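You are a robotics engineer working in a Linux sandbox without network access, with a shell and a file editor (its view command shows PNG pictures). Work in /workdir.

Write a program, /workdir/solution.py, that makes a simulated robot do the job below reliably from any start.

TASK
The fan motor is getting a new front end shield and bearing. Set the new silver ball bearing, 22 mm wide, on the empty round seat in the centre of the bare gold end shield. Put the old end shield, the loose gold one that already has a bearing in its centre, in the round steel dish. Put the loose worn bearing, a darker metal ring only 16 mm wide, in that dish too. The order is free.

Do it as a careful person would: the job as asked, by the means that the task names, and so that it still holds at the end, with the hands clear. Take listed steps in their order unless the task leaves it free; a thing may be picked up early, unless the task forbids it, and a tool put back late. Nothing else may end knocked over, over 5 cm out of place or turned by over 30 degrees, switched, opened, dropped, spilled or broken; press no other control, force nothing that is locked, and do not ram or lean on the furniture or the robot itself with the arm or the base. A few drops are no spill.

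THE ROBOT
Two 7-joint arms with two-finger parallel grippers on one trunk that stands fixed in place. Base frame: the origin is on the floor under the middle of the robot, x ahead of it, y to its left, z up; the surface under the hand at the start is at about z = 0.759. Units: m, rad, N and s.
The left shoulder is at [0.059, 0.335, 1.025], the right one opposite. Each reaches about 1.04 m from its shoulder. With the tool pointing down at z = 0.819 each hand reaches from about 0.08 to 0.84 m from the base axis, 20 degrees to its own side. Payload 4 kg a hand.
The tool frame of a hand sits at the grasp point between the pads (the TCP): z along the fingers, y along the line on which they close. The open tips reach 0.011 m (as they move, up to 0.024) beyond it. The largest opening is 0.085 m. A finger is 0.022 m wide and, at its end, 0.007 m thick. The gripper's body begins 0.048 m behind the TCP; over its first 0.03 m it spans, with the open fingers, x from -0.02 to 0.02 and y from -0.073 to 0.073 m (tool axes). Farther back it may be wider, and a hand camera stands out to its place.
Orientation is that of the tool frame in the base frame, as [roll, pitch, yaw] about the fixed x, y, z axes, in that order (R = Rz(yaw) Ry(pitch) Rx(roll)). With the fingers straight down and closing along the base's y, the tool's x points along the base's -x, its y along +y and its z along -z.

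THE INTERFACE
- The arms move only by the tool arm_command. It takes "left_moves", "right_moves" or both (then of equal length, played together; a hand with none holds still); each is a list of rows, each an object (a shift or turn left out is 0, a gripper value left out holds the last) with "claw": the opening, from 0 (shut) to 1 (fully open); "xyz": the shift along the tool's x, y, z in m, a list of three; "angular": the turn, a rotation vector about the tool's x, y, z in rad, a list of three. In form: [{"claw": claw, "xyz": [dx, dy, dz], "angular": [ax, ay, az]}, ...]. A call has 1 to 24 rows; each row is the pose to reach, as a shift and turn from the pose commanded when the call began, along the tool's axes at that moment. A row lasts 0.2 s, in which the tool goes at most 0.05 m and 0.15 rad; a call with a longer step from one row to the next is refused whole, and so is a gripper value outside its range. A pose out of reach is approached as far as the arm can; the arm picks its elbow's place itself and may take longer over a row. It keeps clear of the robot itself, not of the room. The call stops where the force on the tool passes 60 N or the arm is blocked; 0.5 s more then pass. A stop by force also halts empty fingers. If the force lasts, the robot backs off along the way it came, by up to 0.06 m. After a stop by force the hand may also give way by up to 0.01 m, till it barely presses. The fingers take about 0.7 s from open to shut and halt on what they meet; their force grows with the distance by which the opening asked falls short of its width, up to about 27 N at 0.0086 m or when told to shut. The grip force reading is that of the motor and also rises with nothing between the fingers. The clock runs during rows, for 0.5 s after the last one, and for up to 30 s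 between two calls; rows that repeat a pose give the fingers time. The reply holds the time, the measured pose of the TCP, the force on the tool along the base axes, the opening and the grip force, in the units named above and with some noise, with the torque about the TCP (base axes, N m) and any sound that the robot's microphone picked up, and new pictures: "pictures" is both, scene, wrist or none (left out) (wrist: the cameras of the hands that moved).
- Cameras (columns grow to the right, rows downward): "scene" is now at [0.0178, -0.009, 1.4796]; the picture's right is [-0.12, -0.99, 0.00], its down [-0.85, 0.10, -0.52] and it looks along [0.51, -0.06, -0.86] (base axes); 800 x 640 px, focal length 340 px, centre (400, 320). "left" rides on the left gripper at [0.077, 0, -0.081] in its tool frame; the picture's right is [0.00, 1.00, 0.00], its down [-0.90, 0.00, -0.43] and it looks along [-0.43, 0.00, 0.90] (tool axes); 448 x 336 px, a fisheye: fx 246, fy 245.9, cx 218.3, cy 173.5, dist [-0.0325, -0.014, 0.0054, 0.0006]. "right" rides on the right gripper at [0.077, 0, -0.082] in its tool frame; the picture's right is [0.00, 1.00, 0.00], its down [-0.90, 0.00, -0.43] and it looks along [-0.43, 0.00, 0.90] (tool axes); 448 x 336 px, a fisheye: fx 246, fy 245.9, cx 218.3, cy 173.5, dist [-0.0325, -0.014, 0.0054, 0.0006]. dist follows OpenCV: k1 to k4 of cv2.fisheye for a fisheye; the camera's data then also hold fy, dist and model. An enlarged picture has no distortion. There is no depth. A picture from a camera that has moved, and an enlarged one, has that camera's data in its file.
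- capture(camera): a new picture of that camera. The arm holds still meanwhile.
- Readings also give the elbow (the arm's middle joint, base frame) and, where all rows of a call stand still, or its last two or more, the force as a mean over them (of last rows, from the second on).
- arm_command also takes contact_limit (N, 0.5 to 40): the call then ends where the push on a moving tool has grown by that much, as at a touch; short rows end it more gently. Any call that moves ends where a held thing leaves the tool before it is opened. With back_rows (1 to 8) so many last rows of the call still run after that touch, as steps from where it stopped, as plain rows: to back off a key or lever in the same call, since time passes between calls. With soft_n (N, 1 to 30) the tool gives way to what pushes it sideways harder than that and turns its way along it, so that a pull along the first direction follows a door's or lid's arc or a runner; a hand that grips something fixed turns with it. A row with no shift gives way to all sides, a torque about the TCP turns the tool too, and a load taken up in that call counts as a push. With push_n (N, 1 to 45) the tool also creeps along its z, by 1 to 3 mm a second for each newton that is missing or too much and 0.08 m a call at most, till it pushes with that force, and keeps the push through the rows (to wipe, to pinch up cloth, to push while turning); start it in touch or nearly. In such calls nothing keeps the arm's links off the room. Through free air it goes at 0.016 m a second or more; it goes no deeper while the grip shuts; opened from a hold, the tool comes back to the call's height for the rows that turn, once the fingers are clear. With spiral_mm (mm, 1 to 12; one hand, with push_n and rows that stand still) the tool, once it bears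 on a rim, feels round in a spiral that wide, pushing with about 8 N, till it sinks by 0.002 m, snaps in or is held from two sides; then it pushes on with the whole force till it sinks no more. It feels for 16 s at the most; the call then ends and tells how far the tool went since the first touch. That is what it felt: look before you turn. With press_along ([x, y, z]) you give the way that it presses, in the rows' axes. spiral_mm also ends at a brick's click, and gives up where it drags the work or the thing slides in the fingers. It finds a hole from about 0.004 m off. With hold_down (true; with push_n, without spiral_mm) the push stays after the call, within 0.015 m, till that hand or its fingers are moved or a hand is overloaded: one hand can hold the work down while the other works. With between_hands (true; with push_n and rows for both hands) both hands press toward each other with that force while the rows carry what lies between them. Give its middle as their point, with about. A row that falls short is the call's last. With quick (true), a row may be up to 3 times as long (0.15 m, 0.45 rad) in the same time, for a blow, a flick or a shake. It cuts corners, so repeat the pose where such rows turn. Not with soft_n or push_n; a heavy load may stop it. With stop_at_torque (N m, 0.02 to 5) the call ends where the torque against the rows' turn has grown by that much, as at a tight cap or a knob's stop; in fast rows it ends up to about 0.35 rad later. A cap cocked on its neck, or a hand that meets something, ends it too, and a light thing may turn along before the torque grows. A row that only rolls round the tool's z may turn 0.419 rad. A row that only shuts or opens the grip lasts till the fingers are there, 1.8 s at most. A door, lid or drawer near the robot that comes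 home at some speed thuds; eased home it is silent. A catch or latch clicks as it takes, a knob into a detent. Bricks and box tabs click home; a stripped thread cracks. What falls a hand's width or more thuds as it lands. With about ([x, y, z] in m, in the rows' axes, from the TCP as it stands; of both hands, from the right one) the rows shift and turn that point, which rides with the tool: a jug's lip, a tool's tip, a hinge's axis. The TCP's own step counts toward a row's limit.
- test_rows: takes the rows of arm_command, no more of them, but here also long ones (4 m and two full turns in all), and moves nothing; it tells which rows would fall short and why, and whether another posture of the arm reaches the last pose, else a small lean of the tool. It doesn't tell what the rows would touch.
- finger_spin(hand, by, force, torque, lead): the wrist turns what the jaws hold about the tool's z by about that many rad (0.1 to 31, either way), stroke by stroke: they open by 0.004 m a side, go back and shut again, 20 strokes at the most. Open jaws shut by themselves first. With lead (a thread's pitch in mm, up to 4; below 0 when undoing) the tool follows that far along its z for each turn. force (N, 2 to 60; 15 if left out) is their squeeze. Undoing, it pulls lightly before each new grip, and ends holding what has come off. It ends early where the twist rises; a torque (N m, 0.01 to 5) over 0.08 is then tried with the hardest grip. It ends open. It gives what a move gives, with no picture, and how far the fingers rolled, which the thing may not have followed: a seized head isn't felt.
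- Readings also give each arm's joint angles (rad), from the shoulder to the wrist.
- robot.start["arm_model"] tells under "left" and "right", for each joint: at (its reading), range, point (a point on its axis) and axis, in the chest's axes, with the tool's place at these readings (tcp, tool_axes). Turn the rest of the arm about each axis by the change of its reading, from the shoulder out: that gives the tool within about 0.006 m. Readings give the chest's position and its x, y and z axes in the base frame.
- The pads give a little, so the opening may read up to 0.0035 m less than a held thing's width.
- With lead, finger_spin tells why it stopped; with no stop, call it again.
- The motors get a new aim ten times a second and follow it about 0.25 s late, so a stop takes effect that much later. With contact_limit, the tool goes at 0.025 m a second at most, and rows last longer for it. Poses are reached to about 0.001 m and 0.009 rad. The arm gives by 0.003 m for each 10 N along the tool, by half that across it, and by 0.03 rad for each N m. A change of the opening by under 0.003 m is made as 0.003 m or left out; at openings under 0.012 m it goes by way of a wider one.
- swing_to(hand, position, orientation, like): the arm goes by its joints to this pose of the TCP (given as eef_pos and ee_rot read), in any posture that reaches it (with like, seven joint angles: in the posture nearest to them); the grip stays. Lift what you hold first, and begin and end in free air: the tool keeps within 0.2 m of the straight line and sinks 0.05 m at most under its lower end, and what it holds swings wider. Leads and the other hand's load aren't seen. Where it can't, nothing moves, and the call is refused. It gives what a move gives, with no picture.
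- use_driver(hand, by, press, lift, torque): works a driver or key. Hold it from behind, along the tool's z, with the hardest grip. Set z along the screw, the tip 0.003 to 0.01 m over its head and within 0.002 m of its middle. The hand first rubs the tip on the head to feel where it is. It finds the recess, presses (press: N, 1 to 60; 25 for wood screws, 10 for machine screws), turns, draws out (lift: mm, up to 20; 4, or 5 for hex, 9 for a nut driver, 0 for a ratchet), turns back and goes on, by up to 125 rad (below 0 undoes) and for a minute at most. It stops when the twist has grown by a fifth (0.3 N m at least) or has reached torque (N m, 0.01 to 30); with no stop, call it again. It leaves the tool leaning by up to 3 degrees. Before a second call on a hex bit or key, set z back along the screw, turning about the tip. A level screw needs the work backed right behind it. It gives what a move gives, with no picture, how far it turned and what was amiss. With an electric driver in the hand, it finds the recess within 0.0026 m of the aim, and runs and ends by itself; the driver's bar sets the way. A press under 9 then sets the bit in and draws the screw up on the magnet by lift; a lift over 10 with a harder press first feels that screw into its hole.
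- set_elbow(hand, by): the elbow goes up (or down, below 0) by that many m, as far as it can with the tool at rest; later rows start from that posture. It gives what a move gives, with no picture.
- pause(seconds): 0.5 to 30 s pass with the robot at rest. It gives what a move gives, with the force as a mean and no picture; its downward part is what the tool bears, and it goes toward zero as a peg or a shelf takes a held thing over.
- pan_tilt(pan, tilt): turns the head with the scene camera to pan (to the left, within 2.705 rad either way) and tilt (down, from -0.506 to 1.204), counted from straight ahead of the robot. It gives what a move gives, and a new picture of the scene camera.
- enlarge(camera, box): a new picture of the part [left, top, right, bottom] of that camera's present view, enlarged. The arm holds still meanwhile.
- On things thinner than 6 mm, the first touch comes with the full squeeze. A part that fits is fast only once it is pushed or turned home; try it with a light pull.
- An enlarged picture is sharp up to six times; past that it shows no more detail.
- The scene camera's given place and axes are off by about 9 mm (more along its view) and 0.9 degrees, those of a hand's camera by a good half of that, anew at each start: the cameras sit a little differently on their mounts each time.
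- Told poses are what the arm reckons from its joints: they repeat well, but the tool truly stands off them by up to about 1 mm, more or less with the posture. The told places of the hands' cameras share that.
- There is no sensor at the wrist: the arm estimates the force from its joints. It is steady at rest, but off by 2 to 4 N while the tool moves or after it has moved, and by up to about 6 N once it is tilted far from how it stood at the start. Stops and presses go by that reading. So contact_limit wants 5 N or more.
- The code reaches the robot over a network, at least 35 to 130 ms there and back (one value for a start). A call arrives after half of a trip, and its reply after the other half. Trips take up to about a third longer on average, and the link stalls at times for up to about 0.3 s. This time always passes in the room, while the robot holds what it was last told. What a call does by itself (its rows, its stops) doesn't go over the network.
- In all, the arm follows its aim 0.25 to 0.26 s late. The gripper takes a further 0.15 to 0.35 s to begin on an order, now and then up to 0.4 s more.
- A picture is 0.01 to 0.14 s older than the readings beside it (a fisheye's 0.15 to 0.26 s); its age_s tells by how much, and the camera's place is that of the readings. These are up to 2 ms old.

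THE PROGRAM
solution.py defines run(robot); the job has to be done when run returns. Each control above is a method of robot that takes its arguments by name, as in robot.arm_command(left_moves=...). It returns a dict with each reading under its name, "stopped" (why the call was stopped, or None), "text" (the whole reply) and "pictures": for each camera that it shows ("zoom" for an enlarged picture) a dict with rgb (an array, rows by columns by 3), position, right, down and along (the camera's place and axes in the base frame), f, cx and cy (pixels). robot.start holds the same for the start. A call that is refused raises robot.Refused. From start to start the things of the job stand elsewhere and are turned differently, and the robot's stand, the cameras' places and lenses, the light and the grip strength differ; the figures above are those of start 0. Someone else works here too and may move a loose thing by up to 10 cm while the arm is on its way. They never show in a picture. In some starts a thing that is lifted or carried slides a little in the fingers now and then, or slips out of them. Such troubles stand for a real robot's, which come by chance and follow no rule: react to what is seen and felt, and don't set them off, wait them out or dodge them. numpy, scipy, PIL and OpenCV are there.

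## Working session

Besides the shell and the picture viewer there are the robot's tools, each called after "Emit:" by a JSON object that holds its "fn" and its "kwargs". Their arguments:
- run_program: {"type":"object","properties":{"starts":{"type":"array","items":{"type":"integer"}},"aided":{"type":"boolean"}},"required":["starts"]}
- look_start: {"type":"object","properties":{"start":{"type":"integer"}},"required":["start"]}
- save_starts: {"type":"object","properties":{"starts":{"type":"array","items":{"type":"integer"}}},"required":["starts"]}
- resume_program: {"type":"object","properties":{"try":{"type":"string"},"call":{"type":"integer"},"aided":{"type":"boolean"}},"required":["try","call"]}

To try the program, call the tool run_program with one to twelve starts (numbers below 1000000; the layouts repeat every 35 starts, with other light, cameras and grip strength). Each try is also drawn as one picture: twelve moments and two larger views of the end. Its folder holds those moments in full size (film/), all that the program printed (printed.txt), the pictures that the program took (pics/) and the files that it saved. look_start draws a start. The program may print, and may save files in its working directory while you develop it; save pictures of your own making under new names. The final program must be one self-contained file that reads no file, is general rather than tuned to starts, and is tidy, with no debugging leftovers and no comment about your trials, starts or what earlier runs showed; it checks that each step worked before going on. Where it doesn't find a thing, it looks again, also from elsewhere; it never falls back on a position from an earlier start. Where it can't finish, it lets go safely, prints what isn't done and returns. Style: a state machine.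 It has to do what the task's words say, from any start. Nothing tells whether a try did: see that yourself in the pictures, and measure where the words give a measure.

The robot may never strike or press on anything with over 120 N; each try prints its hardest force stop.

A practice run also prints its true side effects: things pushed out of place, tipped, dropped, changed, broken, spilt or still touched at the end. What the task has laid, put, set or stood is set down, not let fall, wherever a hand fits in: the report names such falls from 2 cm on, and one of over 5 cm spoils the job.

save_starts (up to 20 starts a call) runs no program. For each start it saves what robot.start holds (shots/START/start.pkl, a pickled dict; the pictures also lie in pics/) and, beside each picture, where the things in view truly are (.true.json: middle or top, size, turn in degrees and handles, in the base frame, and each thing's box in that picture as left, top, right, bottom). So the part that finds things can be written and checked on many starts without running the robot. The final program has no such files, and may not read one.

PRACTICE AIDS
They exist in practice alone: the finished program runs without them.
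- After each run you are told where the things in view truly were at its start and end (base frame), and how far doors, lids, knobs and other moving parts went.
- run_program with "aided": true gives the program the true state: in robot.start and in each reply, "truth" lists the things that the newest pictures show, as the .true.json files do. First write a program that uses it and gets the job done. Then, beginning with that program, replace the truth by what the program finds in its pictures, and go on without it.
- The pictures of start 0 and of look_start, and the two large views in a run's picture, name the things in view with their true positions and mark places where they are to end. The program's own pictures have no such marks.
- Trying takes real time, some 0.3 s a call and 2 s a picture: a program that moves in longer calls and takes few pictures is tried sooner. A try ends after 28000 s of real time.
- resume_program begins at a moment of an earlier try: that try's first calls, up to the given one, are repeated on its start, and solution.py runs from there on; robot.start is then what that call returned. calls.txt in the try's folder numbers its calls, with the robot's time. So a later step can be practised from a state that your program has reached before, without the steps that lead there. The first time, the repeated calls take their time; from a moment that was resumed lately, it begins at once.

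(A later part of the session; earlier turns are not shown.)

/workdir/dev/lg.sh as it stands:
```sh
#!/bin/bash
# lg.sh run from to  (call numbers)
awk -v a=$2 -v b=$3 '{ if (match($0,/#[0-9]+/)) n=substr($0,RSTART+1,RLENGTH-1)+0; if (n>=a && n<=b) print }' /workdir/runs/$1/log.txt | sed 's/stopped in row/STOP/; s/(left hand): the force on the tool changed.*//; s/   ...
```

Emit:
{"fn": "run_program", "kwargs": {"starts": [117,118,119,120,121,122,123,124,125,126,127,128]}}

```text
start 117: the program ran to its end; ended at 227 s after 131 calls; force stops 0; side effects: none; picture: runs/024_start117/film.png
truly, at the start (base frame, m): worn bearing middle [0.812, 0.128, 0.763], turned -39.0 degrees; steel parts dish middle [0.715, -0.17, 0.781], turned -90.0 degrees; front end shield middle [0.84, 0.051, 0.772], turned -38.0 degrees; dish top [0.715, -0.17, 0.774], turned -90.0 degrees; new ball bearing middle [0.71, 0.13, 0.763], turned -90.0 degrees; bearing seat top [0.695, 0.03, 0.767], turned -90.0 degrees; bare end shield middle [0.695, 0.03, 0.772], turned -90.0 degrees; left front guard clip middle [0.848, 0.242, 0.838], turned to 90.0 degrees (shut 0.0, open 90.0)
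truly, at the end (base frame, m): worn bearing middle [0.746, -0.193, 0.777], turned -57.0 degrees; steel parts dish middle [0.715, -0.17, 0.781], turned -90.0 degrees; front end shield middle [0.707, -0.162, 0.786], turned -37.0 degrees; dish top [0.715, -0.17, 0.774], turned -90.0 degrees; new ball bearing middle [0.695, 0.03, 0.771], turned -98.0 degrees; bearing seat top [0.695, 0.03, 0.767], turned -90.0 degrees
truly, parts that move: left front guard clip turns from 0 (shut) to 90 (open) degrees: 90 at the start, 90 to 90 on the way, 90 at the end; right front guard clip turns from 0 (shut) to 90 (open) degrees: 90 at the start, 90 to 90 on the way, 90 at the end; rotor shaft turns from 0 (shut) to 360 (open) degrees: 0 at the start, 0 to 0 on the way, 0 at the end
cal:Non gra:wor gra:old gra:new t227 seat off 0.1

start 118: the program ran to its end; ended at 628 s after 307 calls; force stops 0; side effects: none; picture: runs/024_start118/film.png
truly, at the start (base frame, m): worn bearing middle [0.727, 0.142, 0.763], turned -90.0 degrees; steel parts dish middle [0.615, -0.17, 0.781], turned -90.0 degrees; front end shield middle [0.74, 0.051, 0.772], turned -38.0 degrees; dish top [0.615, -0.17, 0.774], turned -90.0 degrees; new ball bearing middle [0.609, 0.112, 0.763], turned -168.0 degrees; bearing seat top [0.595, 0.03, 0.767], turned -90.0 degrees; bare end shield middle [0.595, 0.03, 0.772], turned -90.0 degrees; left front guard clip middle [0.748, 0.242, 0.838], turned to 90.0 degrees (shut 0.0, open 90.0); plain yoke clamp middle [0.668, -0.071, 0.763], turned 22.0 degrees
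truly, at the end (base frame, m): worn bearing middle [0.727, 0.142, 0.763], turned -90.0 degrees; steel parts dish middle [0.615, -0.17, 0.781], turned -90.0 degrees; front end shield middle [0.613, -0.167, 0.786], turned -42.0 degrees; dish top [0.615, -0.17, 0.774], turned -90.0 degrees; new ball bearing middle [0.595, 0.03, 0.771], turned -175.0 degrees; bearing seat top [0.595, 0.03, 0.767], turned -90.0 degrees; meter switch middle [0.616, -0.56, 0.782], turned to 0.0 degrees (shut 0.0, open 90.0)
truly, parts that move: left front guard clip turns from 0 (shut) to 90 (open) degrees: 90 at the start, 90 to 90 on the way, 90 at the end; meter switch turns from 0 (shut) to 90 (open) degrees: 0 at the start, 0 to 0 on the way, 0 at the end; right front guard clip turns from 0 (shut) to 90 (open) degrees: 90 at the start, 90 to 90 on the way, 90 at the end; rotor shaft turns from 0 (shut) to 360 (open) degrees: 0 at the start, 0 to 0 on the way, 0 at the end
Not done: the worn bearing isn't seen in its place in the dish: it could not be taken, or would not stay.
cal:Non gra:wor Blocked(grasp#28) unt:wor gra:wor Blocked(grasp#38) unt:wor gra:wor Blocked(grasp#48) unt:wor gra:wor Blocked(grasp#58) unt:wor gra:wor Blocked(grasp#68) unt:wor gra:wor Blocked(grasp#78) unt:wor gra:wor Blocked(grasp#88) unt:wor gra:wor Blocked(grasp#98) unt:wor gra:wor Blocked(grasp#108) unt:wor gra:wor Blocked(grasp#118) unt:wor gra:wor Blocked(grasp#128) unt:wor gra:wor Blocked(grasp#138) unt:wor gra:wor Blocked(grasp#148) unt:wor t628 seat off 0.2

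start 119: the program ran to its end; ended at 216 s after 128 calls; force stops 0; side effects: none; picture: runs/024_start119/film.png
truly, at the start (base frame, m): worn bearing middle [0.727, 0.192, 0.763], turned -90.0 degrees; steel parts dish middle [0.615, -0.12, 0.781], turned -90.0 degrees; front end shield middle [0.74, 0.101, 0.772], turned -38.0 degrees; dish top [0.615, -0.12, 0.774], turned -90.0 degrees; new ball bearing middle [0.61, 0.18, 0.763], turned -90.0 degrees; bearing seat top [0.587, 0.1, 0.767], turned 30.0 degrees; left front guard clip middle [0.748, 0.292, 0.838], turned to 90.0 degrees (shut 0.0, open 90.0); bare end shield middle [0.587, 0.1, 0.772], turned 30.0 degrees; motor cover middle [0.814, 0.236, 0.865], turned -3.0 degrees; plain yoke clamp middle [0.668, -0.021, 0.763], turned 22.0 degrees
truly, at the end (base frame, m): worn bearing middle [0.645, -0.145, 0.777], turned -110.0 degrees; steel parts dish middle [0.615, -0.12, 0.781], turned -90.0 degrees; front end shield middle [0.607, -0.112, 0.786], turned -40.0 degrees; dish top [0.615, -0.12, 0.774], turned -90.0 degrees; new ball bearing middle [0.587, 0.1, 0.771], turned -99.0 degrees; bearing seat top [0.587, 0.1, 0.767], turned 30.0 degrees; meter switch middle [0.616, -0.51, 0.782], turned to 0.0 degrees (shut 0.0, open 90.0); left front guard clip middle [0.748, 0.292, 0.838], turned to 90.0 degrees (shut 0.0, open 90.0)
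truly, parts that move: left front guard clip turns from 0 (shut) to 90 (open) degrees: 90 at the start, 90 to 90 on the way, 90 at the end; meter switch turns from 0 (shut) to 90 (open) degrees: 0 at the start, 0 to 0 on the way, 0 at the end; right front guard clip turns from 0 (shut) to 90 (open) degrees: 90 at the start, 90 to 90 on the way, 90 at the end; rotor shaft turns from 0 (shut) to 360 (open) degrees: 0 at the start, 0 to 0 on the way, 0 at the end
cal:Non gra:wor gra:old gra:new t216 seat off 0.1

start 120: the program ran to its end; ended at 219 s after 129 calls; force stops 0; side effects: none; picture: runs/024_start120/film.png
truly, at the start (base frame, m): worn bearing middle [0.771, 0.098, 0.763], turned 170.0 degrees; steel parts dish middle [0.655, -0.234, 0.781], turned -88.0 degrees; front end shield middle [0.79, 0.001, 0.772], turned -38.0 degrees; dish top [0.655, -0.234, 0.774], turned -88.0 degrees; new ball bearing middle [0.66, 0.08, 0.763], turned -90.0 degrees; bearing seat top [0.64, -0.003, 0.767], turned -38.0 degrees; steel-bushed yoke clamp middle [0.782, -0.354, 0.763], turned -40.0 degrees; plain yoke clamp middle [0.718, -0.121, 0.763], turned 22.0 degrees; cross-head screwdriver middle [0.855, -0.272, 0.771], turned 43.0 degrees; meter switch middle [0.666, -0.61, 0.782], turned to 0.0 degrees (shut 0.0, open 90.0); bare end shield middle [0.64, -0.003, 0.772], turned -38.0 degrees; base cap middle [0.876, -0.321, 0.764], turned -90.0 degrees; left front guard clip middle [0.798, 0.192, 0.838], turned to 90.0 degrees (shut 0.0, open 90.0); green motor lead middle [0.866, -0.204, 0.768]
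truly, at the end (base frame, m): worn bearing middle [0.683, -0.261, 0.777], turned 132.0 degrees; steel parts dish middle [0.655, -0.234, 0.781], turned -88.0 degrees; front end shield middle [0.647, -0.227, 0.786], turned -43.0 degrees; dish top [0.655, -0.234, 0.774], turned -88.0 degrees; new ball bearing middle [0.64, -0.003, 0.771], turned -97.0 degrees; bearing seat top [0.64, -0.003, 0.767], turned -38.0 degrees
truly, parts that move: meter switch turns from 0 (shut) to 90 (open) degrees: 0 at the start, 0 to 0 on the way, 0 at the end; left front guard clip turns from 0 (shut) to 90 (open) degrees: 90 at the start, 90 to 90 on the way, 90 at the end; right front guard clip turns from 0 (shut) to 90 (open) degrees: 90 at the start, 90 to 90 on the way, 90 at the end; rotor shaft turns from 0 (shut) to 360 (open) degrees: 0 at the start, 0 to 0 on the way, 0 at the end
cal:Non gra:wor gra:old gra:new t218 seat off 0.2

start 121: the program ran to its end; ended at 217 s after 129 calls; force stops 0; side effects: none; picture: runs/024_start121/film.png
truly, at the start (base frame, m): worn bearing middle [0.727, 0.192, 0.763], turned -90.0 degrees; steel parts dish middle [0.615, -0.12, 0.781], turned -90.0 degrees; front end shield middle [0.74, 0.101, 0.772], turned -38.0 degrees; dish top [0.615, -0.12, 0.774], turned -90.0 degrees; new ball bearing middle [0.61, 0.18, 0.763], turned -90.0 degrees; bearing seat top [0.583, 0.07, 0.767], turned 90.0 degrees; bare end shield middle [0.583, 0.07, 0.772], turned 90.0 degrees; left front guard clip middle [0.748, 0.292, 0.838], turned to 90.0 degrees (shut 0.0, open 90.0); motor cover middle [0.814, 0.236, 0.865], turned -3.0 degrees; plain yoke clamp middle [0.668, -0.021, 0.763], turned 22.0 degrees;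 motor cowl middle [0.851, 0.205, 0.815], turned -95.0 degrees; rear fan guard middle [0.889, 0.26, 0.835], turned -89.0 degrees
truly, at the end (base frame, m): worn bearing middle [0.64, -0.139, 0.777], turned -131.0 degrees; steel parts dish middle [0.615, -0.12, 0.781], turned -90.0 degrees; front end shield middle [0.602, -0.109, 0.786], turned -39.0 degrees; dish top [0.615, -0.12, 0.774], turned -90.0 degrees; new ball bearing middle [0.583, 0.07, 0.771], turned -101.0 degrees; bearing seat top [0.583, 0.07, 0.767], turned 90.0 degrees; meter switch middle [0.616, -0.51, 0.782], turned to 0.0 degrees (shut 0.0, open 90.0); left front guard clip middle [0.748, 0.292, 0.838], turned to 90.0 degrees (shut 0.0, open 90.0)
truly, parts that move: left front guard clip turns from 0 (shut) to 90 (open) degrees: 90 at the start, 90 to 90 on the way, 90 at the end; meter switch turns from 0 (shut) to 90 (open) degrees: 0 at the start, 0 to 0 on the way, 0 at the end; right front guard clip turns from 0 (shut) to 90 (open) degrees: 90 at the start, 90 to 90 on the way, 90 at the end; rotor shaft turns from 0 (shut) to 360 (open) degrees: 0 at the start, 0 to 0 on the way, 0 at the end
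cal:Non gra:wor gra:old gra:new t217 seat off 0.1

start 122: the program ran to its end; ended at 256 s after 156 calls; force stops 0; side effects: none; picture: runs/024_start122/film.png
truly, at the start (base frame, m): worn bearing middle [0.818, 0.2, 0.763], turned 17.0 degrees; steel parts dish middle [0.715, -0.12, 0.781], turned -90.0 degrees; front end shield middle [0.84, 0.101, 0.772], turned -38.0 degrees; dish top [0.715, -0.12, 0.774], turned -90.0 degrees; new ball bearing middle [0.665, 0.189, 0.763], turned -11.0 degrees; bearing seat top [0.695, 0.08, 0.767], turned -90.0 degrees; bare end shield middle [0.695, 0.08, 0.772], turned -90.0 degrees
truly, at the end (base frame, m): worn bearing middle [0.747, -0.141, 0.777], turned -19.0 degrees; steel parts dish middle [0.715, -0.12, 0.781], turned -90.0 degrees; front end shield middle [0.705, -0.113, 0.786], turned -34.0 degrees; dish top [0.715, -0.12, 0.774], turned -90.0 degrees; new ball bearing middle [0.695, 0.079, 0.771], turned -19.0 degrees; bearing seat top [0.695, 0.079, 0.767], turned -90.0 degrees
truly, parts that move: right front guard clip turns from 0 (shut) to 90 (open) degrees: 90 at the start, 90 to 90 on the way, 90 at the end; rotor shaft turns from 0 (shut) to 360 (open) degrees: 0 at the start, 0 to 0 on the way, 0 at the end; left front guard clip turns from 0 (shut) to 90 (open) degrees: 90 at the start, 90 to 90 on the way, 90 at the end
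cal:Non Missing(inspect#30) sea:wor gra:wor Missing(inspect#76) sea:old gra:old gra:new t256 seat off 0.1

start 123: the program ran to its end; ended at 580 s after 291 calls; force stops 0; side effects: guard clip was changed; picture: runs/024_start123/film.png
truly, at the start (base frame, m): worn bearing middle [0.812, 0.14, 0.763], turned -128.0 degrees; steel parts dish middle [0.715, -0.17, 0.781], turned -90.0 degrees; front end shield middle [0.84, 0.051, 0.772], turned -38.0 degrees; dish top [0.715, -0.17, 0.774], turned -90.0 degrees; new ball bearing middle [0.729, 0.144, 0.763], turned 23.0 degrees; bearing seat top [0.695, 0.03, 0.767], turned -90.0 degrees; left front guard clip middle [0.848, 0.242, 0.838], turned to 90.0 degrees (shut 0.0, open 90.0); bare end shield middle [0.695, 0.03, 0.772], turned -90.0 degrees; motor cover middle [0.914, 0.186, 0.865], turned -3.0 degrees
truly, at the end (base frame, m): worn bearing middle [0.708, -0.2, 0.777], turned -154.0 degrees; steel parts dish middle [0.715, -0.17, 0.781], turned -90.0 degrees; front end shield middle [0.707, -0.154, 0.786], turned -39.0 degrees; dish top [0.715, -0.17, 0.774], turned -90.0 degrees; new ball bearing middle [0.677, 0.008, 0.769], turned -173.0 degrees; bearing seat top [0.695, 0.02, 0.767], turned -101.0 degrees
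truly, parts that move: left front guard clip turns from 0 (shut) to 90 (open) degrees: 90 at the start, 90 to 90 on the way, 90 at the end; right front guard clip turns from 0 (shut) to 90 (open) degrees: 90 at the start, 45.6 to 90 on the way, 45.6 at the end; rotor shaft turns from 0 (shut) to 360 (open) degrees: 0 at the start, 0 to 0 on the way, 0 at the end
Not done: the new bearing isn't seen in its place in the bare end shield: it could not be taken, or would not stay.
cal:Non gra:wor gra:old gra:old gra:old gra:old gra:old Dropped(grasp#118) gra:old Dropped(carry#134) gra:old gra:new Dropped(carry#186) gra:new gra:new gra:new gra:new gra:new gra:new gra:new gra:new Blocked(grasp#267) unt:new gra:new t580 seat off 25.1

start 124: the program ran to its end; ended at 216 s after 128 calls; force stops 0; side effects: none; picture: runs/024_start124/film.png
truly, at the start (base frame, m): worn bearing middle [0.777, 0.142, 0.763], turned -90.0 degrees; steel parts dish middle [0.662, -0.184, 0.781], turned 77.0 degrees; front end shield middle [0.79, 0.051, 0.772], turned -38.0 degrees; dish top [0.662, -0.184, 0.774], turned 77.0 degrees; new ball bearing middle [0.644, 0.14, 0.763], turned -151.0 degrees; bearing seat top [0.645, 0.03, 0.767], turned -90.0 degrees; bare end shield middle [0.645, 0.03, 0.772], turned -90.0 degrees; left front guard clip middle [0.798, 0.242, 0.838], turned to 90.0 degrees (shut 0.0, open 90.0)
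truly, at the end (base frame, m): worn bearing middle [0.692, -0.209, 0.777], turned -148.0 degrees; steel parts dish middle [0.662, -0.184, 0.781], turned 77.0 degrees; front end shield middle [0.654, -0.176, 0.786], turned -40.0 degrees; dish top [0.662, -0.184, 0.774], turned 77.0 degrees; new ball bearing middle [0.645, 0.03, 0.771], turned -161.0 degrees; bearing seat top [0.645, 0.03, 0.767], turned -91.0 degrees
truly, parts that move: left front guard clip turns from 0 (shut) to 90 (open) degrees: 90 at the start, 90 to 90 on the way, 90 at the end; right front guard clip turns from 0 (shut) to 90 (open) degrees: 90 at the start, 90 to 90 on the way, 90 at the end; rotor shaft turns from 0 (shut) to 360 (open) degrees: 0 at the start, 0 to 0 on the way, 0 at the end
cal:Non gra:wor gra:old gra:new t216 seat off 0.2

start 125: the program ran to its end; ended at 223 s after 129 calls; force stops 0; side effects: none; picture: runs/024_start125/film.png
truly, at the start (base frame, m): worn bearing middle [0.777, 0.142, 0.763], turned -90.0 degrees; steel parts dish middle [0.667, -0.248, 0.781], turned -82.0 degrees; front end shield middle [0.79, 0.051, 0.772], turned -38.0 degrees; dish top [0.667, -0.248, 0.774], turned -82.0 degrees; new ball bearing middle [0.637, 0.149, 0.763], turned -152.0 degrees; bearing seat top [0.655, 0.038, 0.767], turned -165.0 degrees; plain yoke clamp middle [0.718, -0.071, 0.763], turned 22.0 degrees; steel-bushed yoke clamp middle [0.782, -0.304, 0.763], turned -40.0 degrees; bare end shield middle [0.655, 0.038, 0.772], turned -165.0 degrees; cross-head screwdriver middle [0.855, -0.222, 0.771], turned 43.0 degrees
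truly, at the end (base frame, m): worn bearing middle [0.696, -0.275, 0.777], turned -113.0 degrees; steel parts dish middle [0.667, -0.248, 0.781], turned -82.0 degrees; front end shield middle [0.655, -0.242, 0.786], turned -47.0 degrees; dish top [0.667, -0.248, 0.774], turned -82.0 degrees; new ball bearing middle [0.655, 0.038, 0.771], turned -161.0 degrees; bearing seat top [0.655, 0.038, 0.767], turned -165.0 degrees
truly, parts that move: left front guard clip turns from 0 (shut) to 90 (open) degrees: 90 at the start, 90 to 90 on the way, 90 at the end; right front guard clip turns from 0 (shut) to 90 (open) degrees: 90 at the start, 90 to 90 on the way, 90 at the end; rotor shaft turns from 0 (shut) to 360 (open) degrees: 0 at the start, 0 to 0 on the way, 0 at the end; meter switch turns from 0 (shut) to 90 (open) degrees: 0 at the start, 0 to 0 on the way, 0 at the end
cal:Non gra:wor gra:old gra:new t223 seat off 0.2

start 126: the program ran to its end; ended at 201 s after 125 calls; force stops 0; side effects: none; picture: runs/024_start126/film.png
truly, at the start (base frame, m): worn bearing middle [0.777, 0.192, 0.763], turned -90.0 degrees; steel parts dish middle [0.665, -0.12, 0.781], turned -90.0 degrees; front end shield middle [0.79, 0.101, 0.772], turned -38.0 degrees; dish top [0.665, -0.12, 0.774], turned -90.0 degrees; new ball bearing middle [0.629, 0.166, 0.763], turned -11.0 degrees; bearing seat top [0.637, 0.09, 0.767], turned 104.0 degrees; bare end shield middle [0.637, 0.09, 0.772], turned 104.0 degrees; plain yoke clamp middle [0.718, -0.021, 0.763], turned 22.0 degrees; steel-bushed yoke clamp middle [0.782, -0.254, 0.763], turned -40.0 degrees; left front guard clip middle [0.798, 0.292, 0.838], turned to 90.0 degrees (shut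 0.0, open 90.0); cross-head screwdriver middle [0.855, -0.172, 0.771], turned 43.0 degrees; meter switch middle [0.666, -0.51, 0.782], turned to 0.0 degrees (shut 0.0, open 90.0); motor cover middle [0.864, 0.236, 0.865], turned -3.0 degrees
truly, at the end (base frame, m): worn bearing middle [0.697, -0.144, 0.777], turned -128.0 degrees; steel parts dish middle [0.665, -0.12, 0.781], turned -90.0 degrees; front end shield middle [0.657, -0.112, 0.786], turned -37.0 degrees; dish top [0.665, -0.12, 0.774], turned -90.0 degrees; new ball bearing middle [0.637, 0.09, 0.771], turned -18.0 degrees; bearing seat top [0.637, 0.09, 0.767], turned 104.0 degrees
truly, parts that move: left front guard clip turns from 0 (shut) to 90 (open) degrees: 90 at the start, 90 to 90 on the way, 90 at the end; meter switch turns from 0 (shut) to 90 (open) degrees: 0 at the start, 0 to 0 on the way, 0 at the end; right front guard clip turns from 0 (shut) to 90 (open) degrees: 90 at the start, 90 to 90 on the way, 90 at the end; rotor shaft turns from 0 (shut) to 360 (open) degrees: 0 at the start, 0 to 0 on the way, 0 at the end
cal:Non gra:wor gra:old gra:new t201 seat off 0.2

start 127: the program ran to its end; ended at 228 s after 128 calls; force stops 0; side effects: none; picture: runs/024_start127/film.png
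truly, at the start (base frame, m): steel parts dish middle [0.645, -0.227, 0.781], turned -96.0 degrees; front end shield middle [0.79, 0.051, 0.772], turned -38.0 degrees; dish top [0.645, -0.227, 0.774], turned -96.0 degrees; new ball bearing middle [0.67, 0.141, 0.763], turned -66.0 degrees; bearing seat top [0.645, 0.03, 0.767], turned -90.0 degrees; bare end shield middle [0.645, 0.03, 0.772], turned -90.0 degrees; plain yoke clamp middle [0.718, -0.071, 0.763], turned 22.0 degrees
truly, at the end (base frame, m): worn bearing middle [0.673, -0.253, 0.777], turned -143.0 degrees; steel parts dish middle [0.645, -0.227, 0.781], turned -96.0 degrees; front end shield middle [0.637, -0.219, 0.786], turned -44.0 degrees; dish top [0.645, -0.227, 0.774], turned -96.0 degrees; new ball bearing middle [0.644, 0.03, 0.771], turned -75.0 degrees; bearing seat top [0.644, 0.03, 0.767], turned -90.0 degrees
truly, parts that move: right front guard clip turns from 0 (shut) to 90 (open) degrees: 90 at the start, 90 to 90 on the way, 90 at the end; rotor shaft turns from 0 (shut) to 360 (open) degrees: 0 at the start, 0 to 0 on the way, 0 at the end
cal:Non gra:wor gra:old gra:new t228 seat off 0.2

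start 128: the program ran to its end; ended at 229 s after 130 calls; force stops 0; side effects: none; picture: runs/024_start128/film.png
truly, at the start (base frame, m): worn bearing middle [0.716, 0.137, 0.763], turned 17.0 degrees; steel parts dish middle [0.605, -0.203, 0.781], turned -79.0 degrees; front end shield middle [0.74, 0.051, 0.772], turned -38.0 degrees; dish top [0.605, -0.203, 0.774], turned -79.0 degrees; new ball bearing middle [0.608, 0.145, 0.763], turned -169.0 degrees; bearing seat top [0.595, 0.03, 0.767], turned -90.0 degrees; left front guard clip middle [0.748, 0.242, 0.838], turned to 90.0 degrees (shut 0.0, open 90.0); bare end shield middle [0.595, 0.03, 0.772], turned -90.0 degrees; motor cover middle [0.814, 0.186, 0.865], turned -3.0 degrees; plain yoke clamp middle [0.668, -0.071, 0.763], turned 22.0 degrees; steel-bushed yoke clamp middle [0.732, -0.304, 0.763], turned -40.0 degrees; motor cowl middle [0.851, 0.155, 0.815], turned -95.0 degrees; cross-head screwdriver middle [0.805, -0.222, 0.771], turned 43.0 degrees; right front guard clip middle [0.854, 0.072, 0.815], turned to 90.0 degrees (shut 0.0, open 90.0); rear fan guard middle [0.889, 0.21, 0.835], turned -89.0 degrees; meter switch middle [0.616, -0.56, 0.782], turned to 0.0 degrees (shut 0.0, open 90.0)
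truly, at the end (base frame, m): worn bearing middle [0.628, -0.225, 0.777], turned -1.0 degrees; steel parts dish middle [0.605, -0.203, 0.781], turned -79.0 degrees; front end shield middle [0.593, -0.19, 0.786], turned -44.0 degrees; dish top [0.605, -0.203, 0.774], turned -79.0 degrees; new ball bearing middle [0.595, 0.03, 0.771], turned -168.0 degrees; bearing seat top [0.595, 0.03, 0.767], turned -90.0 degrees; meter switch middle [0.616, -0.56, 0.782], turned to 0.0 degrees (shut 0.0, open 90.0)
truly, parts that move: left front guard clip turns from 0 (shut) to 90 (open) degrees: 90 at the start, 90 to 90 on the way, 90 at the end; right front guard clip turns from 0 (shut) to 90 (open) degrees: 90 at the start, 90 to 90 on the way, 90 at the end; meter switch turns from 0 (shut) to 90 (open) degrees: 0 at the start, 0 to 0 on the way, 0 at the end; rotor shaft turns from 0 (shut) to 360 (open) degrees: 0 at the start, 0 to 0 on the way, 0 at the end
cal:Non gra:wor gra:old gra:new t229 seat off 0.1
```

```bash
cd /workdir && head -50 runs/024_start118/log.txt | sed 's/  */ /g' | cut -c1-260; tail -1 runs/024_start118/log.txt; grep "grasp plan" runs/024_start118/log.txt
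```

```text
== PREPARE None t0 #0
 #1 t3.6 arm 0 [0.4184 0.1889 1.095 ] rot [0. 3.14] w 0.0852 f [ 1. -1. -0.] q6 1.46 el [0.14 0.34 1.44] 
 #2 t4.9 arm 4 [0.3305 0.1887 1.0497] rot [0. 3.14] w 0.0852 f [ 1. -1. -0.] q6 1.29 el [0.07 0.34 1.45] 
 #3 t12.1 swi 0 [0.3702 0.4197 1.0203] rot [-0.26 -0. ] w 0.0852 f [-0. -2. 0.] q6 0.93 el [0.02 0.33 1.44] 
== SURVEY None t12 #3
 view v007 scene [0.72 0.173 0.76 ] 0.22
 view v009 scene [ 0.72 -0.161 0.76 ] 0.22
 see dish
 see dish [ 0.5972 -0.1697 0.76 ] q0.89 sl0 
 see old end shield [0.7166 0.0533 0.76 ] q0.73 sl0 
 see old end shield [0.7166 0.0532 0.76 ] q0.67 sl0 
 see bare end shield [0.5744 0.03 0.76 ] q1.00 sl0 
 see bare end shield [0.5744 0.03 0.76 ] q1.00 sl0 
 see new bearing [0.5856 0.1119 0.76 ] q0.87 sl0 
 see new bearing
 see worn bearing [0.7001 0.1429 0.76 ] q0.81 sl0 
 see worn bearing [ 0.707 -0.2979 0.76 ] q0.52 sl0 [ 0.6536 -0.0664 0.76 ] q0.43 sl0 
== CALIBRATE None t17 #9
 #10 t51.3 arm 20 [0.5845 0.1129 0.9348] rot [-0.26 -0.4 ] w 0.0852 f [-1. -1. -0.] q6 0.84 el [0.29 0.31 1.38] 
 view v012 left [0.586 0.112 0.767] 0.061
 mount [ 0. -0.3 16.1] [0.01 0. 0. ] misfit 0.00 
 #13 t55.8 arm 12 [0.5881 0.1086 0.8362] rot [-0.25 0.22] w 0.0852 f [-1. -0. -0.] q6 0.70 el [0.32 0.23 1.34] 
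 view v015 left [0.609 0.114 0.767] 0.036
 mount [ 0.2 -0.5 15.9] [0.02 0.14 0.03] misfit 0.07 
 #16 t60.6 arm 15 [0.5974 0.13 0.8351] rot [-0.25 -0.98] w 0.0852 f [-1. -1. 0.] q6 0.74 el [0.37 0.38 1.31] 
 view v018 left [0.609 0.113 0.767] 0.036
 mount [ 1.5 1.3 16. ] [0.49 0.16 0.07] misfit 0.07 
 #19 t64.4 arm 9 [0.5802 0.1229 0.8318] rot [-0.4 -0.39] w 0.0852 f [-2. -1. -0.] q6 0.29 el [0.31 0.29 1.36] 
 view v021 left [0.609 0.111 0.767] 0.036
 mount [ 1.6 1.3 15.7] [0.51 0.16 0.06] misfit 0.18 
== CHOOSE None t65 #21
== INSPECT worn bearing t65 #21
 #22 t69.3 arm 15 [ 0.5942 -0.1481 0.9226] rot [-0.44 -0.74] w 0.0852 f [-2. -0. -0.] q6 0.78 el [0.33 0.18 1.31] 
 view v024 left [ 0.621 -0.17 0.802] 0.114
 see dish [ 0.6153 -0.1708 0.76 ] q0.98 sl0 
 #25 t74.0 arm 15 [0.6797 0.1418 0.8574] rot [-0.55 0.02] w 0.0852 f [-0. -0. 2.] q6 0.33 el [0.31 0.23 1.34] 
 view v027 left [0.723 0.142 0.766] 0.048
 see worn bearing [0.7271 0.141 0.76 ] q0.99 sl0 
== GRASP worn bearing t75 #27
 grasp plan worn bearing w 0.016 cost 8.2 open 0.030 [0.7228 0.1462 0.7868] tilt 37 az -51
 #28 t81.0 arm 12 [0.7072 0.145 0.8594] rot [-0.63 -0.75] w 0.0295 f [-4. -2. -2.] q6 0.37 el [0.38 0.45 1.28] stopped in row 11 (left hand): the arm was blocked (forearm on something outside); the commanded pose is now t
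 !! Blocked ()
== RECOVER worn bearing t81 #28
 #29 t81.8 arm 1 [0.706 0.1449 0.8676] rot [-0.62 -0.74] w 0.0295 f [-3. 1. -2.] q6 0.39 el [0.37 0.45 1.28] 
== CHOOSE worn bearing t82 #29
== UNTWIST worn bearing t82 #29
 #30 t85.9 arm 18 [0.3719 0.1478 0.9908] rot [-0.26 0.01] w 0.0852 f [1. 0. 0.] q6 0.89 el [0.1 0.34 1.44] 
 #31 t88.7 swi 0 [0.3702 0.1483 0.9896] rot [-0.26 0. ] w 0.0852 f [-1. 1. -1.] q6 0.86 el [0.08 0.32 1.44] 
== CHOOSE worn bearing t89 #31
== INSPECT worn bearing t89 #31
booth 0.368000000000001 -0.35599999999999965 0.7602796546206778
   grasp plan worn bearing w 0.016 cost 8.2 open 0.030 [0.7228 0.1462 0.7868] tilt 37 az -51
   grasp plan worn bearing w 0.016 cost 8.1 open 0.030 [0.7227 0.1461 0.7868] tilt 37 az -51
   grasp plan worn bearing w 0.016 cost 8.2 open 0.030 [0.7228 0.1462 0.7868] tilt 37 az -51
   grasp plan worn bearing w 0.016 cost 8.2 open 0.030 [0.7229 0.1462 0.7868] tilt 37 az -51
   grasp plan worn bearing w 0.016 cost 8.1 open 0.030 [0.7225 0.1462 0.7868] tilt 37 az -51
   grasp plan worn bearing w 0.016 cost 8.1 open 0.030 [0.7226 0.1462 0.7868] tilt 37 az -51
   grasp plan worn bearing w 0.016 cost 8.1 open 0.030 [0.7227 0.1462 0.7868] tilt 37 az -51
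   grasp plan worn bearing w 0.016 cost 8.2 open 0.030 [0.7228 0.1464 0.7868] tilt 37 az -51
   grasp plan worn bearing w 0.016 cost 8.2 open 0.030 [0.7228 0.1463 0.7868] tilt 37 az -51
   grasp plan worn bearing w 0.016 cost 8.2 open 0.030 [0.7228 0.1463 0.7868] tilt 37 az -51
   grasp plan worn bearing w 0.016 cost 8.2 open 0.030 [0.7228 0.1465 0.7868] tilt 37 az -51
   grasp plan worn bearing w 0.016 cost 8.1 open 0.030 [0.7227 0.1461 0.7868] tilt 37 az -51
   grasp plan worn bearing w 0.016 cost 8.1 open 0.030 [0.7227 0.1463 0.7868] tilt 37 az -51
   grasp plan worn bearing w 0.016 cost 8.1 open 0.030 [0.7227 0.1463 0.7868] tilt 37 az -51
   grasp plan worn bearing w 0.016 cost 8.2 open 0.030 [0.7228 0.1463 0.7868] tilt 37 az -51
   grasp plan worn bearing w 0.016 cost 8.1 open 0.030 [0.7226 0.1463 0.7868] tilt 37 az -51
   grasp plan worn bearing w 0.016 cost 8.2 open 0.030 [0.7227 0.1463 0.7868] tilt 37 az -51
   grasp plan worn bearing w 0.016 cost 8.2 open 0.030 [0.7227 0.1463 0.7868] tilt 37 az -51
   grasp plan worn bearing w 0.016 cost 8.2 open 0.030 [0.7228 0.1463 0.7868] tilt 37 az -51
   grasp plan worn bearing w 0.016 cost 8.1 open 0.030 [0.7226 0.1462 0.7868] tilt 37 az -51
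   grasp plan old end shield w 0.070 cost 13.1 open 0.085 [0.7366 0.0534 0.7873] tilt 33 az -38
   grasp plan new bearing w 0.022 cost 3.0 open 0.036 [0.608  0.1114 0.7864] tilt 2 az -22
```

```bash
cd /workdir && dev/lg.sh 024_start123 50 140 | grep -v "view\|see dish" | cut -c1-135
```

```text
== INSPECT old end shield t111 #50
 #51 t112.2 arm 3 [ 0.687 -0.1499 0.9242] rot [-0.45 -0.65] w 0.0852 f [1. 0. 0.] q6 0.95 el [0.37 0.16 1.25] 
 #54 t116.4 arm 12 [0.7997 0.0682 0.8907] rot [-0.55 -0.35] w 0.0852 f [2. 2. 1.] q6 0.65 el [0.4 0.27 1.27] 
 see old end shield [0.8398 0.0515 0.76 ] q0.96 sl0 
== GRASP old end shield t118 #56
 grasp plan old end shield w 0.070 cost 14.6 open 0.085 [0.8382 0.0527 0.7936] tilt 37 az -37
 #57 t120.3 arm 6 [0.8204 0.0666 0.8633] rot [-0.64 -0.65] w 0.0852 f [ 1. -1. 0.] q6 0.55 el [0.43 0.33 1.23] 
 #58 t122.5 arm 8 8 [0.8207 0.066 0.8229] rot [-0.64 -0.65] w 0.0852 f [ 1. -0. 2.] q6 0.46 el [0.44 0.33 1.21] 
 see old end shield [0.8398 0.0511 0.76 ] q0.88 sl0 
 #61 t126.9 arm 13 8 [0.8382 0.0523 0.7943] rot [-0.64 -0.65] w 0.0852 f [1. 1. 2.] q6 0.48 el [0.45 0.32 1.18] 
 #62 t129.2 arm 3 [0.8378 0.0521 0.7937] rot [-0.64 -0.66] w 0.006 f [ 0. -0. 0.] q6 0.47 el [0.45 0.32 1.18] 
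 #63 t131.4 arm 3 [0.8379 0.0523 0.7938] rot [-0.64 -0.66] w 0.0852 f [ 0. -0. -0.] q6 0.47 el [0.45 0.32 1.18] 
 #64 t133.2 arm 6 [0.8205 0.0669 0.8637] rot [-0.64 -0.65] w 0.0852 f [ 0. -0. -2.] q6 0.55 el [0.43 0.33 1.23] 
== INSPECT old end shield t133 #64
 #65 t136.3 arm 13 [ 0.6878 -0.1496 0.9233] rot [-0.45 -0.65] w 0.0852 f [2. 0. 1.] q6 0.96 el [0.37 0.16 1.25] 
 #68 t140.5 arm 12 [0.8014 0.0648 0.8934] rot [-0.5 -0.36] w 0.0852 f [2. 0. 2.] q6 0.78 el [0.4 0.27 1.26] 
 see old end shield [0.8634 0.0727 0.76 ] q0.91 sl0 
== GRASP old end shield t142 #70
 grasp plan old end shield w 0.070 cost 25.0 open 0.085 [0.8618 0.074 0.7936] tilt 37 az -40
 #71 t145.2 arm 7 [0.8448 0.0888 0.8631] rot [-0.65 -0.69] w 0.0852 f [-0. -0. 0.] q6 0.63 el [0.44 0.36 1.2 ] 
 #72 t147.4 arm 8 8 [0.8441 0.0878 0.8233] rot [-0.64 -0.7 ] w 0.0852 f [ 0. -1. 0.] q6 0.56 el [0.45 0.35 1.19] 
 see old end shield [0.8637 0.0721 0.76 ] q0.91 sl0 
 #75 t152.5 arm 13 8 [0.8639 0.0732 0.7968] rot [-0.64 -0.7 ] w 0.0852 f [0. 2. 5.] q6 0.60 el [0.46 0.33 1.15] 
 #76 t153.2 arm 1 [0.8621 0.0731 0.7948] rot [-0.64 -0.71] w 0.0852 f [3. 1. 4.] q6 0.59 el [0.46 0.33 1.15] 
 #77 t154.0 arm 1 [0.862 0.0727 0.7936] rot [-0.64 -0.7 ] w 0.0852 f [3. 1. 5.] q6 0.59 el [0.46 0.33 1.15] 
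 #78 t156.2 arm 3 [0.8615 0.0741 0.7937] rot [-0.64 -0.69] w 0.0 f [ 2. -0. 6.] q6 0.59 el [0.46 0.34 1.15] 
 #79 t158.8 arm 3 [0.8617 0.0742 0.7942] rot [-0.64 -0.69] w 0.0852 f [-0. -2. 1.] q6 0.58 el [0.46 0.34 1.15] 
 #80 t160.5 arm 6 [0.8439 0.0881 0.8598] rot [-0.64 -0.69] w 0.0852 f [ 1. -0. -2.] q6 0.64 el [0.44 0.35 1.2 ] 
== INSPECT old end shield t160 #80
 #81 t163.9 arm 14 [ 0.6875 -0.1489 0.9241] rot [-0.45 -0.66] w 0.0852 f [ 1. -0. 0.] q6 0.97 el [0.37 0.16 1.25] 
 #84 t168.1 arm 12 [0.816 0.0723 0.8908] rot [-0.55 -0.01] w 0.0852 f [ 1. 0. -0.] q6 0.77 el [0.39 0.22 1.26] 
 see old end shield [0.8686 0.0831 0.76 ] q0.94 sl0 
== GRASP old end shield t169 #86
 grasp plan old end shield w 0.070 cost 26.0 open 0.085 [0.867 0.0843 0.7936] tilt 37 az -36
 #87 t173.1 arm 9 [0.8494 0.0976 0.8654] rot [-0.64 -0.63] w 0.0852 f [ 1. 1. -0.] q6 0.61 el [0.44 0.35 1.21] 
 #88 t175.5 arm 9 8 [0.8481 0.0969 0.822 ] rot [-0.64 -0.64] w 0.0852 f [ 1. -0. 3.] q6 0.54 el [0.45 0.35 1.19] 
 see old end shield [0.8684 0.0829 0.76 ] q0.90 sl0 
 #91 t180.1 arm 13 8 [0.8598 0.0852 0.8097] rot [-0.64 -0.64] w 0.0856 f [ 1. -3. 2.] q6 0.55 el [0.45 0.33 1.17] STOP 11 
 #92 t181.7 arm 5 [0.8501 0.0992 0.8632] rot [-0.64 -0.63] w 0.0852 f [ 1. 0. -2.] q6 0.62 el [0.44 0.35 1.21] 
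== INSPECT old end shield t182 #92
 #93 t185.2 arm 14 [ 0.6876 -0.1482 0.9261] rot [-0.45 -0.65] w 0.0852 f [-0. 1. 1.] q6 0.97 el [0.38 0.17 1.25] 
 #96 t189.4 arm 12 [0.8178 0.0812 0.8877] rot [-0.6 -0. ] w 0.0852 f [ 2. -1. 0.] q6 0.66 el [0.39 0.22 1.26] 
 see old end shield [0.8687 0.0832 0.76 ] q0.93 sl0 
== GRASP old end shield t190 #98
 grasp plan old end shield w 0.070 cost 26.2 open 0.085 [0.8642 0.0865 0.787 ] tilt 37 az -36
 #99 t194.9 arm 10 [0.8464 0.0998 0.8564] rot [-0.64 -0.63] w 0.0852 f [ 1. -1. -0.] q6 0.61 el [0.44 0.36 1.2 ] 
 #100 t197.0 arm 8 8 [0.8475 0.1004 0.8204] rot [-0.65 -0.64] w 0.0852 f [ 1. -0. 4.] q6 0.52 el [0.45 0.36 1.19] 
 see old end shield [0.8687 0.0826 0.76 ] q0.91 sl0 
 #103 t201.1 arm 14 8 [0.8525 0.0925 0.8124] rot [-0.65 -0.64] w 0.0856 f [0. 0. 4.] q6 0.52 el [0.45 0.35 1.18] STOP 7 
 #104 t202.4 arm 4 [0.8461 0.1001 0.8549] rot [-0.64 -0.62] w 0.0852 f [ 1. -0. -2.] q6 0.60 el [0.44 0.36 1.2 ] 
== INSPECT old end shield t202 #104
 #105 t206.0 arm 14 [ 0.6864 -0.1488 0.9244] rot [-0.45 -0.66] w 0.0852 f [ 0. -1. -0.] q6 0.97 el [0.38 0.17 1.25] 
 #108 t210.1 arm 12 [0.8162 0.0826 0.8869] rot [-0.6 0. ] w 0.0852 f [ 1. -1. 2.] q6 0.68 el [0.39 0.22 1.26] 
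 see old end shield [0.8689 0.0832 0.76 ] q0.93 sl0 
== GRASP old end shield t211 #110
 grasp plan old end shield w 0.005 cost 27.6 open 0.023 [0.8428 0.0614 0.7955] tilt 40 az -36
 #111 t216.3 arm 9 [0.8224 0.0764 0.8655] rot [-0.7 -0.63] w 0.0228 f [ 0. -1. -2.] q6 0.44 el [0.43 0.36 1.23] 
 #112 t218.7 arm 9 8 [0.8225 0.0755 0.8251] rot [-0.7 -0.63] w 0.0228 f [-0. 0. 2.] q6 0.37 el [0.44 0.36 1.21] 
 see old end shield [0.8686 0.083 0.76 ] q0.91 sl0 
 #115 t224.0 arm 14 8 [0.8422 0.0601 0.7951] rot [-0.7 -0.63] w 0.0228 f [ 1. -0. 2.] q6 0.39 el [0.45 0.34 1.17] 
 #116 t224.8 arm 1 [0.8429 0.0613 0.7956] rot [-0.69 -0.63] w 0.0228 f [-0. -0. 1.] q6 0.41 el [0.45 0.34 1.17] 
 #117 t226.4 arm 3 [0.8429 0.061 0.7958] rot [-0.69 -0.63] w 0.0048 f [ 0. -2. 0.] q6 0.41 el [0.45 0.34 1.17] 
 #118 t228.0 arm 5 [0.8424 0.0615 0.8505] rot [-0.69 -0.63] w 0.0 f [-0. -2. -2.] q6 0.51 el [0.44 0.35 1.2 ] STOP 5 (left hand): the h
 !! Dropped ()
== RECOVER old end shield t228 #118
 #119 t228.7 arm 1 [0.8419 0.0613 0.8602] rot [-0.69 -0.63] w 0.0 f [ 1. -1. -0.] q6 0.52 el [0.44 0.35 1.21] 
== INSPECT old end shield t229 #119
 #120 t231.9 arm 13 [ 0.6872 -0.1489 0.9253] rot [-0.45 -0.65] w 0.0852 f [0. 0. 0.] q6 0.99 el [0.38 0.18 1.25] 
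 #123 t236.1 arm 12 [0.817 0.0829 0.8888] rot [-0.6 -0.01] w 0.0852 f [-0. -1. 0.] q6 0.70 el [0.39 0.24 1.26] 
 see old end shield [0.8685 0.0818 0.76 ] q0.93 sl0 
== GRASP old end shield t237 #125
 grasp plan old end shield w 0.005 cost 27.5 open 0.023 [0.843 0.0592 0.7955] tilt 40 az -35
 #126 t243.1 arm 9 [0.8221 0.074 0.8657] rot [-0.7 -0.6] w 0.0228 f [-0. -0. -0.] q6 0.45 el [0.43 0.36 1.23] 
 #127 t245.4 arm 9 8 [0.8222 0.0737 0.825 ] rot [-0.7 -0.61] w 0.0228 f [ 2. -2. 2.] q6 0.37 el [0.44 0.35 1.21] 
 see old end shield [0.8683 0.0819 0.76 ] q0.91 sl0 
 #130 t250.7 arm 14 8 [0.8429 0.0591 0.7948] rot [-0.7 -0.6] w 0.0228 f [ 1. 0. -1.] q6 0.40 el [0.45 0.34 1.17] 
 #131 t251.4 arm 1 [0.8425 0.0589 0.7957] rot [-0.7 -0.6] w 0.0228 f [ 1. -1. -0.] q6 0.40 el [0.45 0.34 1.17] 
 #132 t253.2 arm 3 [0.8426 0.0589 0.7962] rot [-0.7 -0.6] w 0.0044 f [ 1. -2. 1.] q6 0.40 el [0.45 0.34 1.17] 
 #133 t254.8 arm 5 [0.8426 0.0589 0.8503] rot [-0.7 -0.6] w 0.0044 f [ 1. -0. -1.] q6 0.49 el [0.44 0.35 1.2 ] 
== CARRY old end shield t255 #133
 release plan old end shield cost 2.3 open 0.015 [ 0.6945 -0.1735 0.8095] tilt 40 az -36
 #134 t256.8 arm 16 [ 0.7943 -0.0498 0.8503] rot [-0.71 -0.61] w 0.0 f [1. 0. 0.] q6 0.41 el [0.42 0.26 1.22] STOP 7 (left hand): the h
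 !! Dropped ()
== RECOVER old end shield t257 #134
 #135 t257.7 arm 1 [ 0.794 -0.0496 0.86 ] rot [-0.71 -0.61] w 0.0 f [ 2. -1. 0.] q6 0.43 el [0.42 0.26 1.23] 
== INSPECT old end shield t258 #135
 #136 t260.0 arm 9 [ 0.6875 -0.15 0.924 ] rot [-0.45 -0.66] w 0.0852 f [ 1. -1. 1.] q6 0.99 el [0.38 0.17 1.24] 
 #139 t263.5 arm 8 [ 0.7885 -0.0132 0.8963] rot [-0.45 -0.45] w 0.0852 f [ 2. -0. -0.] q6 0.97 el [0.42 0.23 1.22] 
 see old end shield [0.8447 0.005 0.76 ] q0.96 sl0 
```

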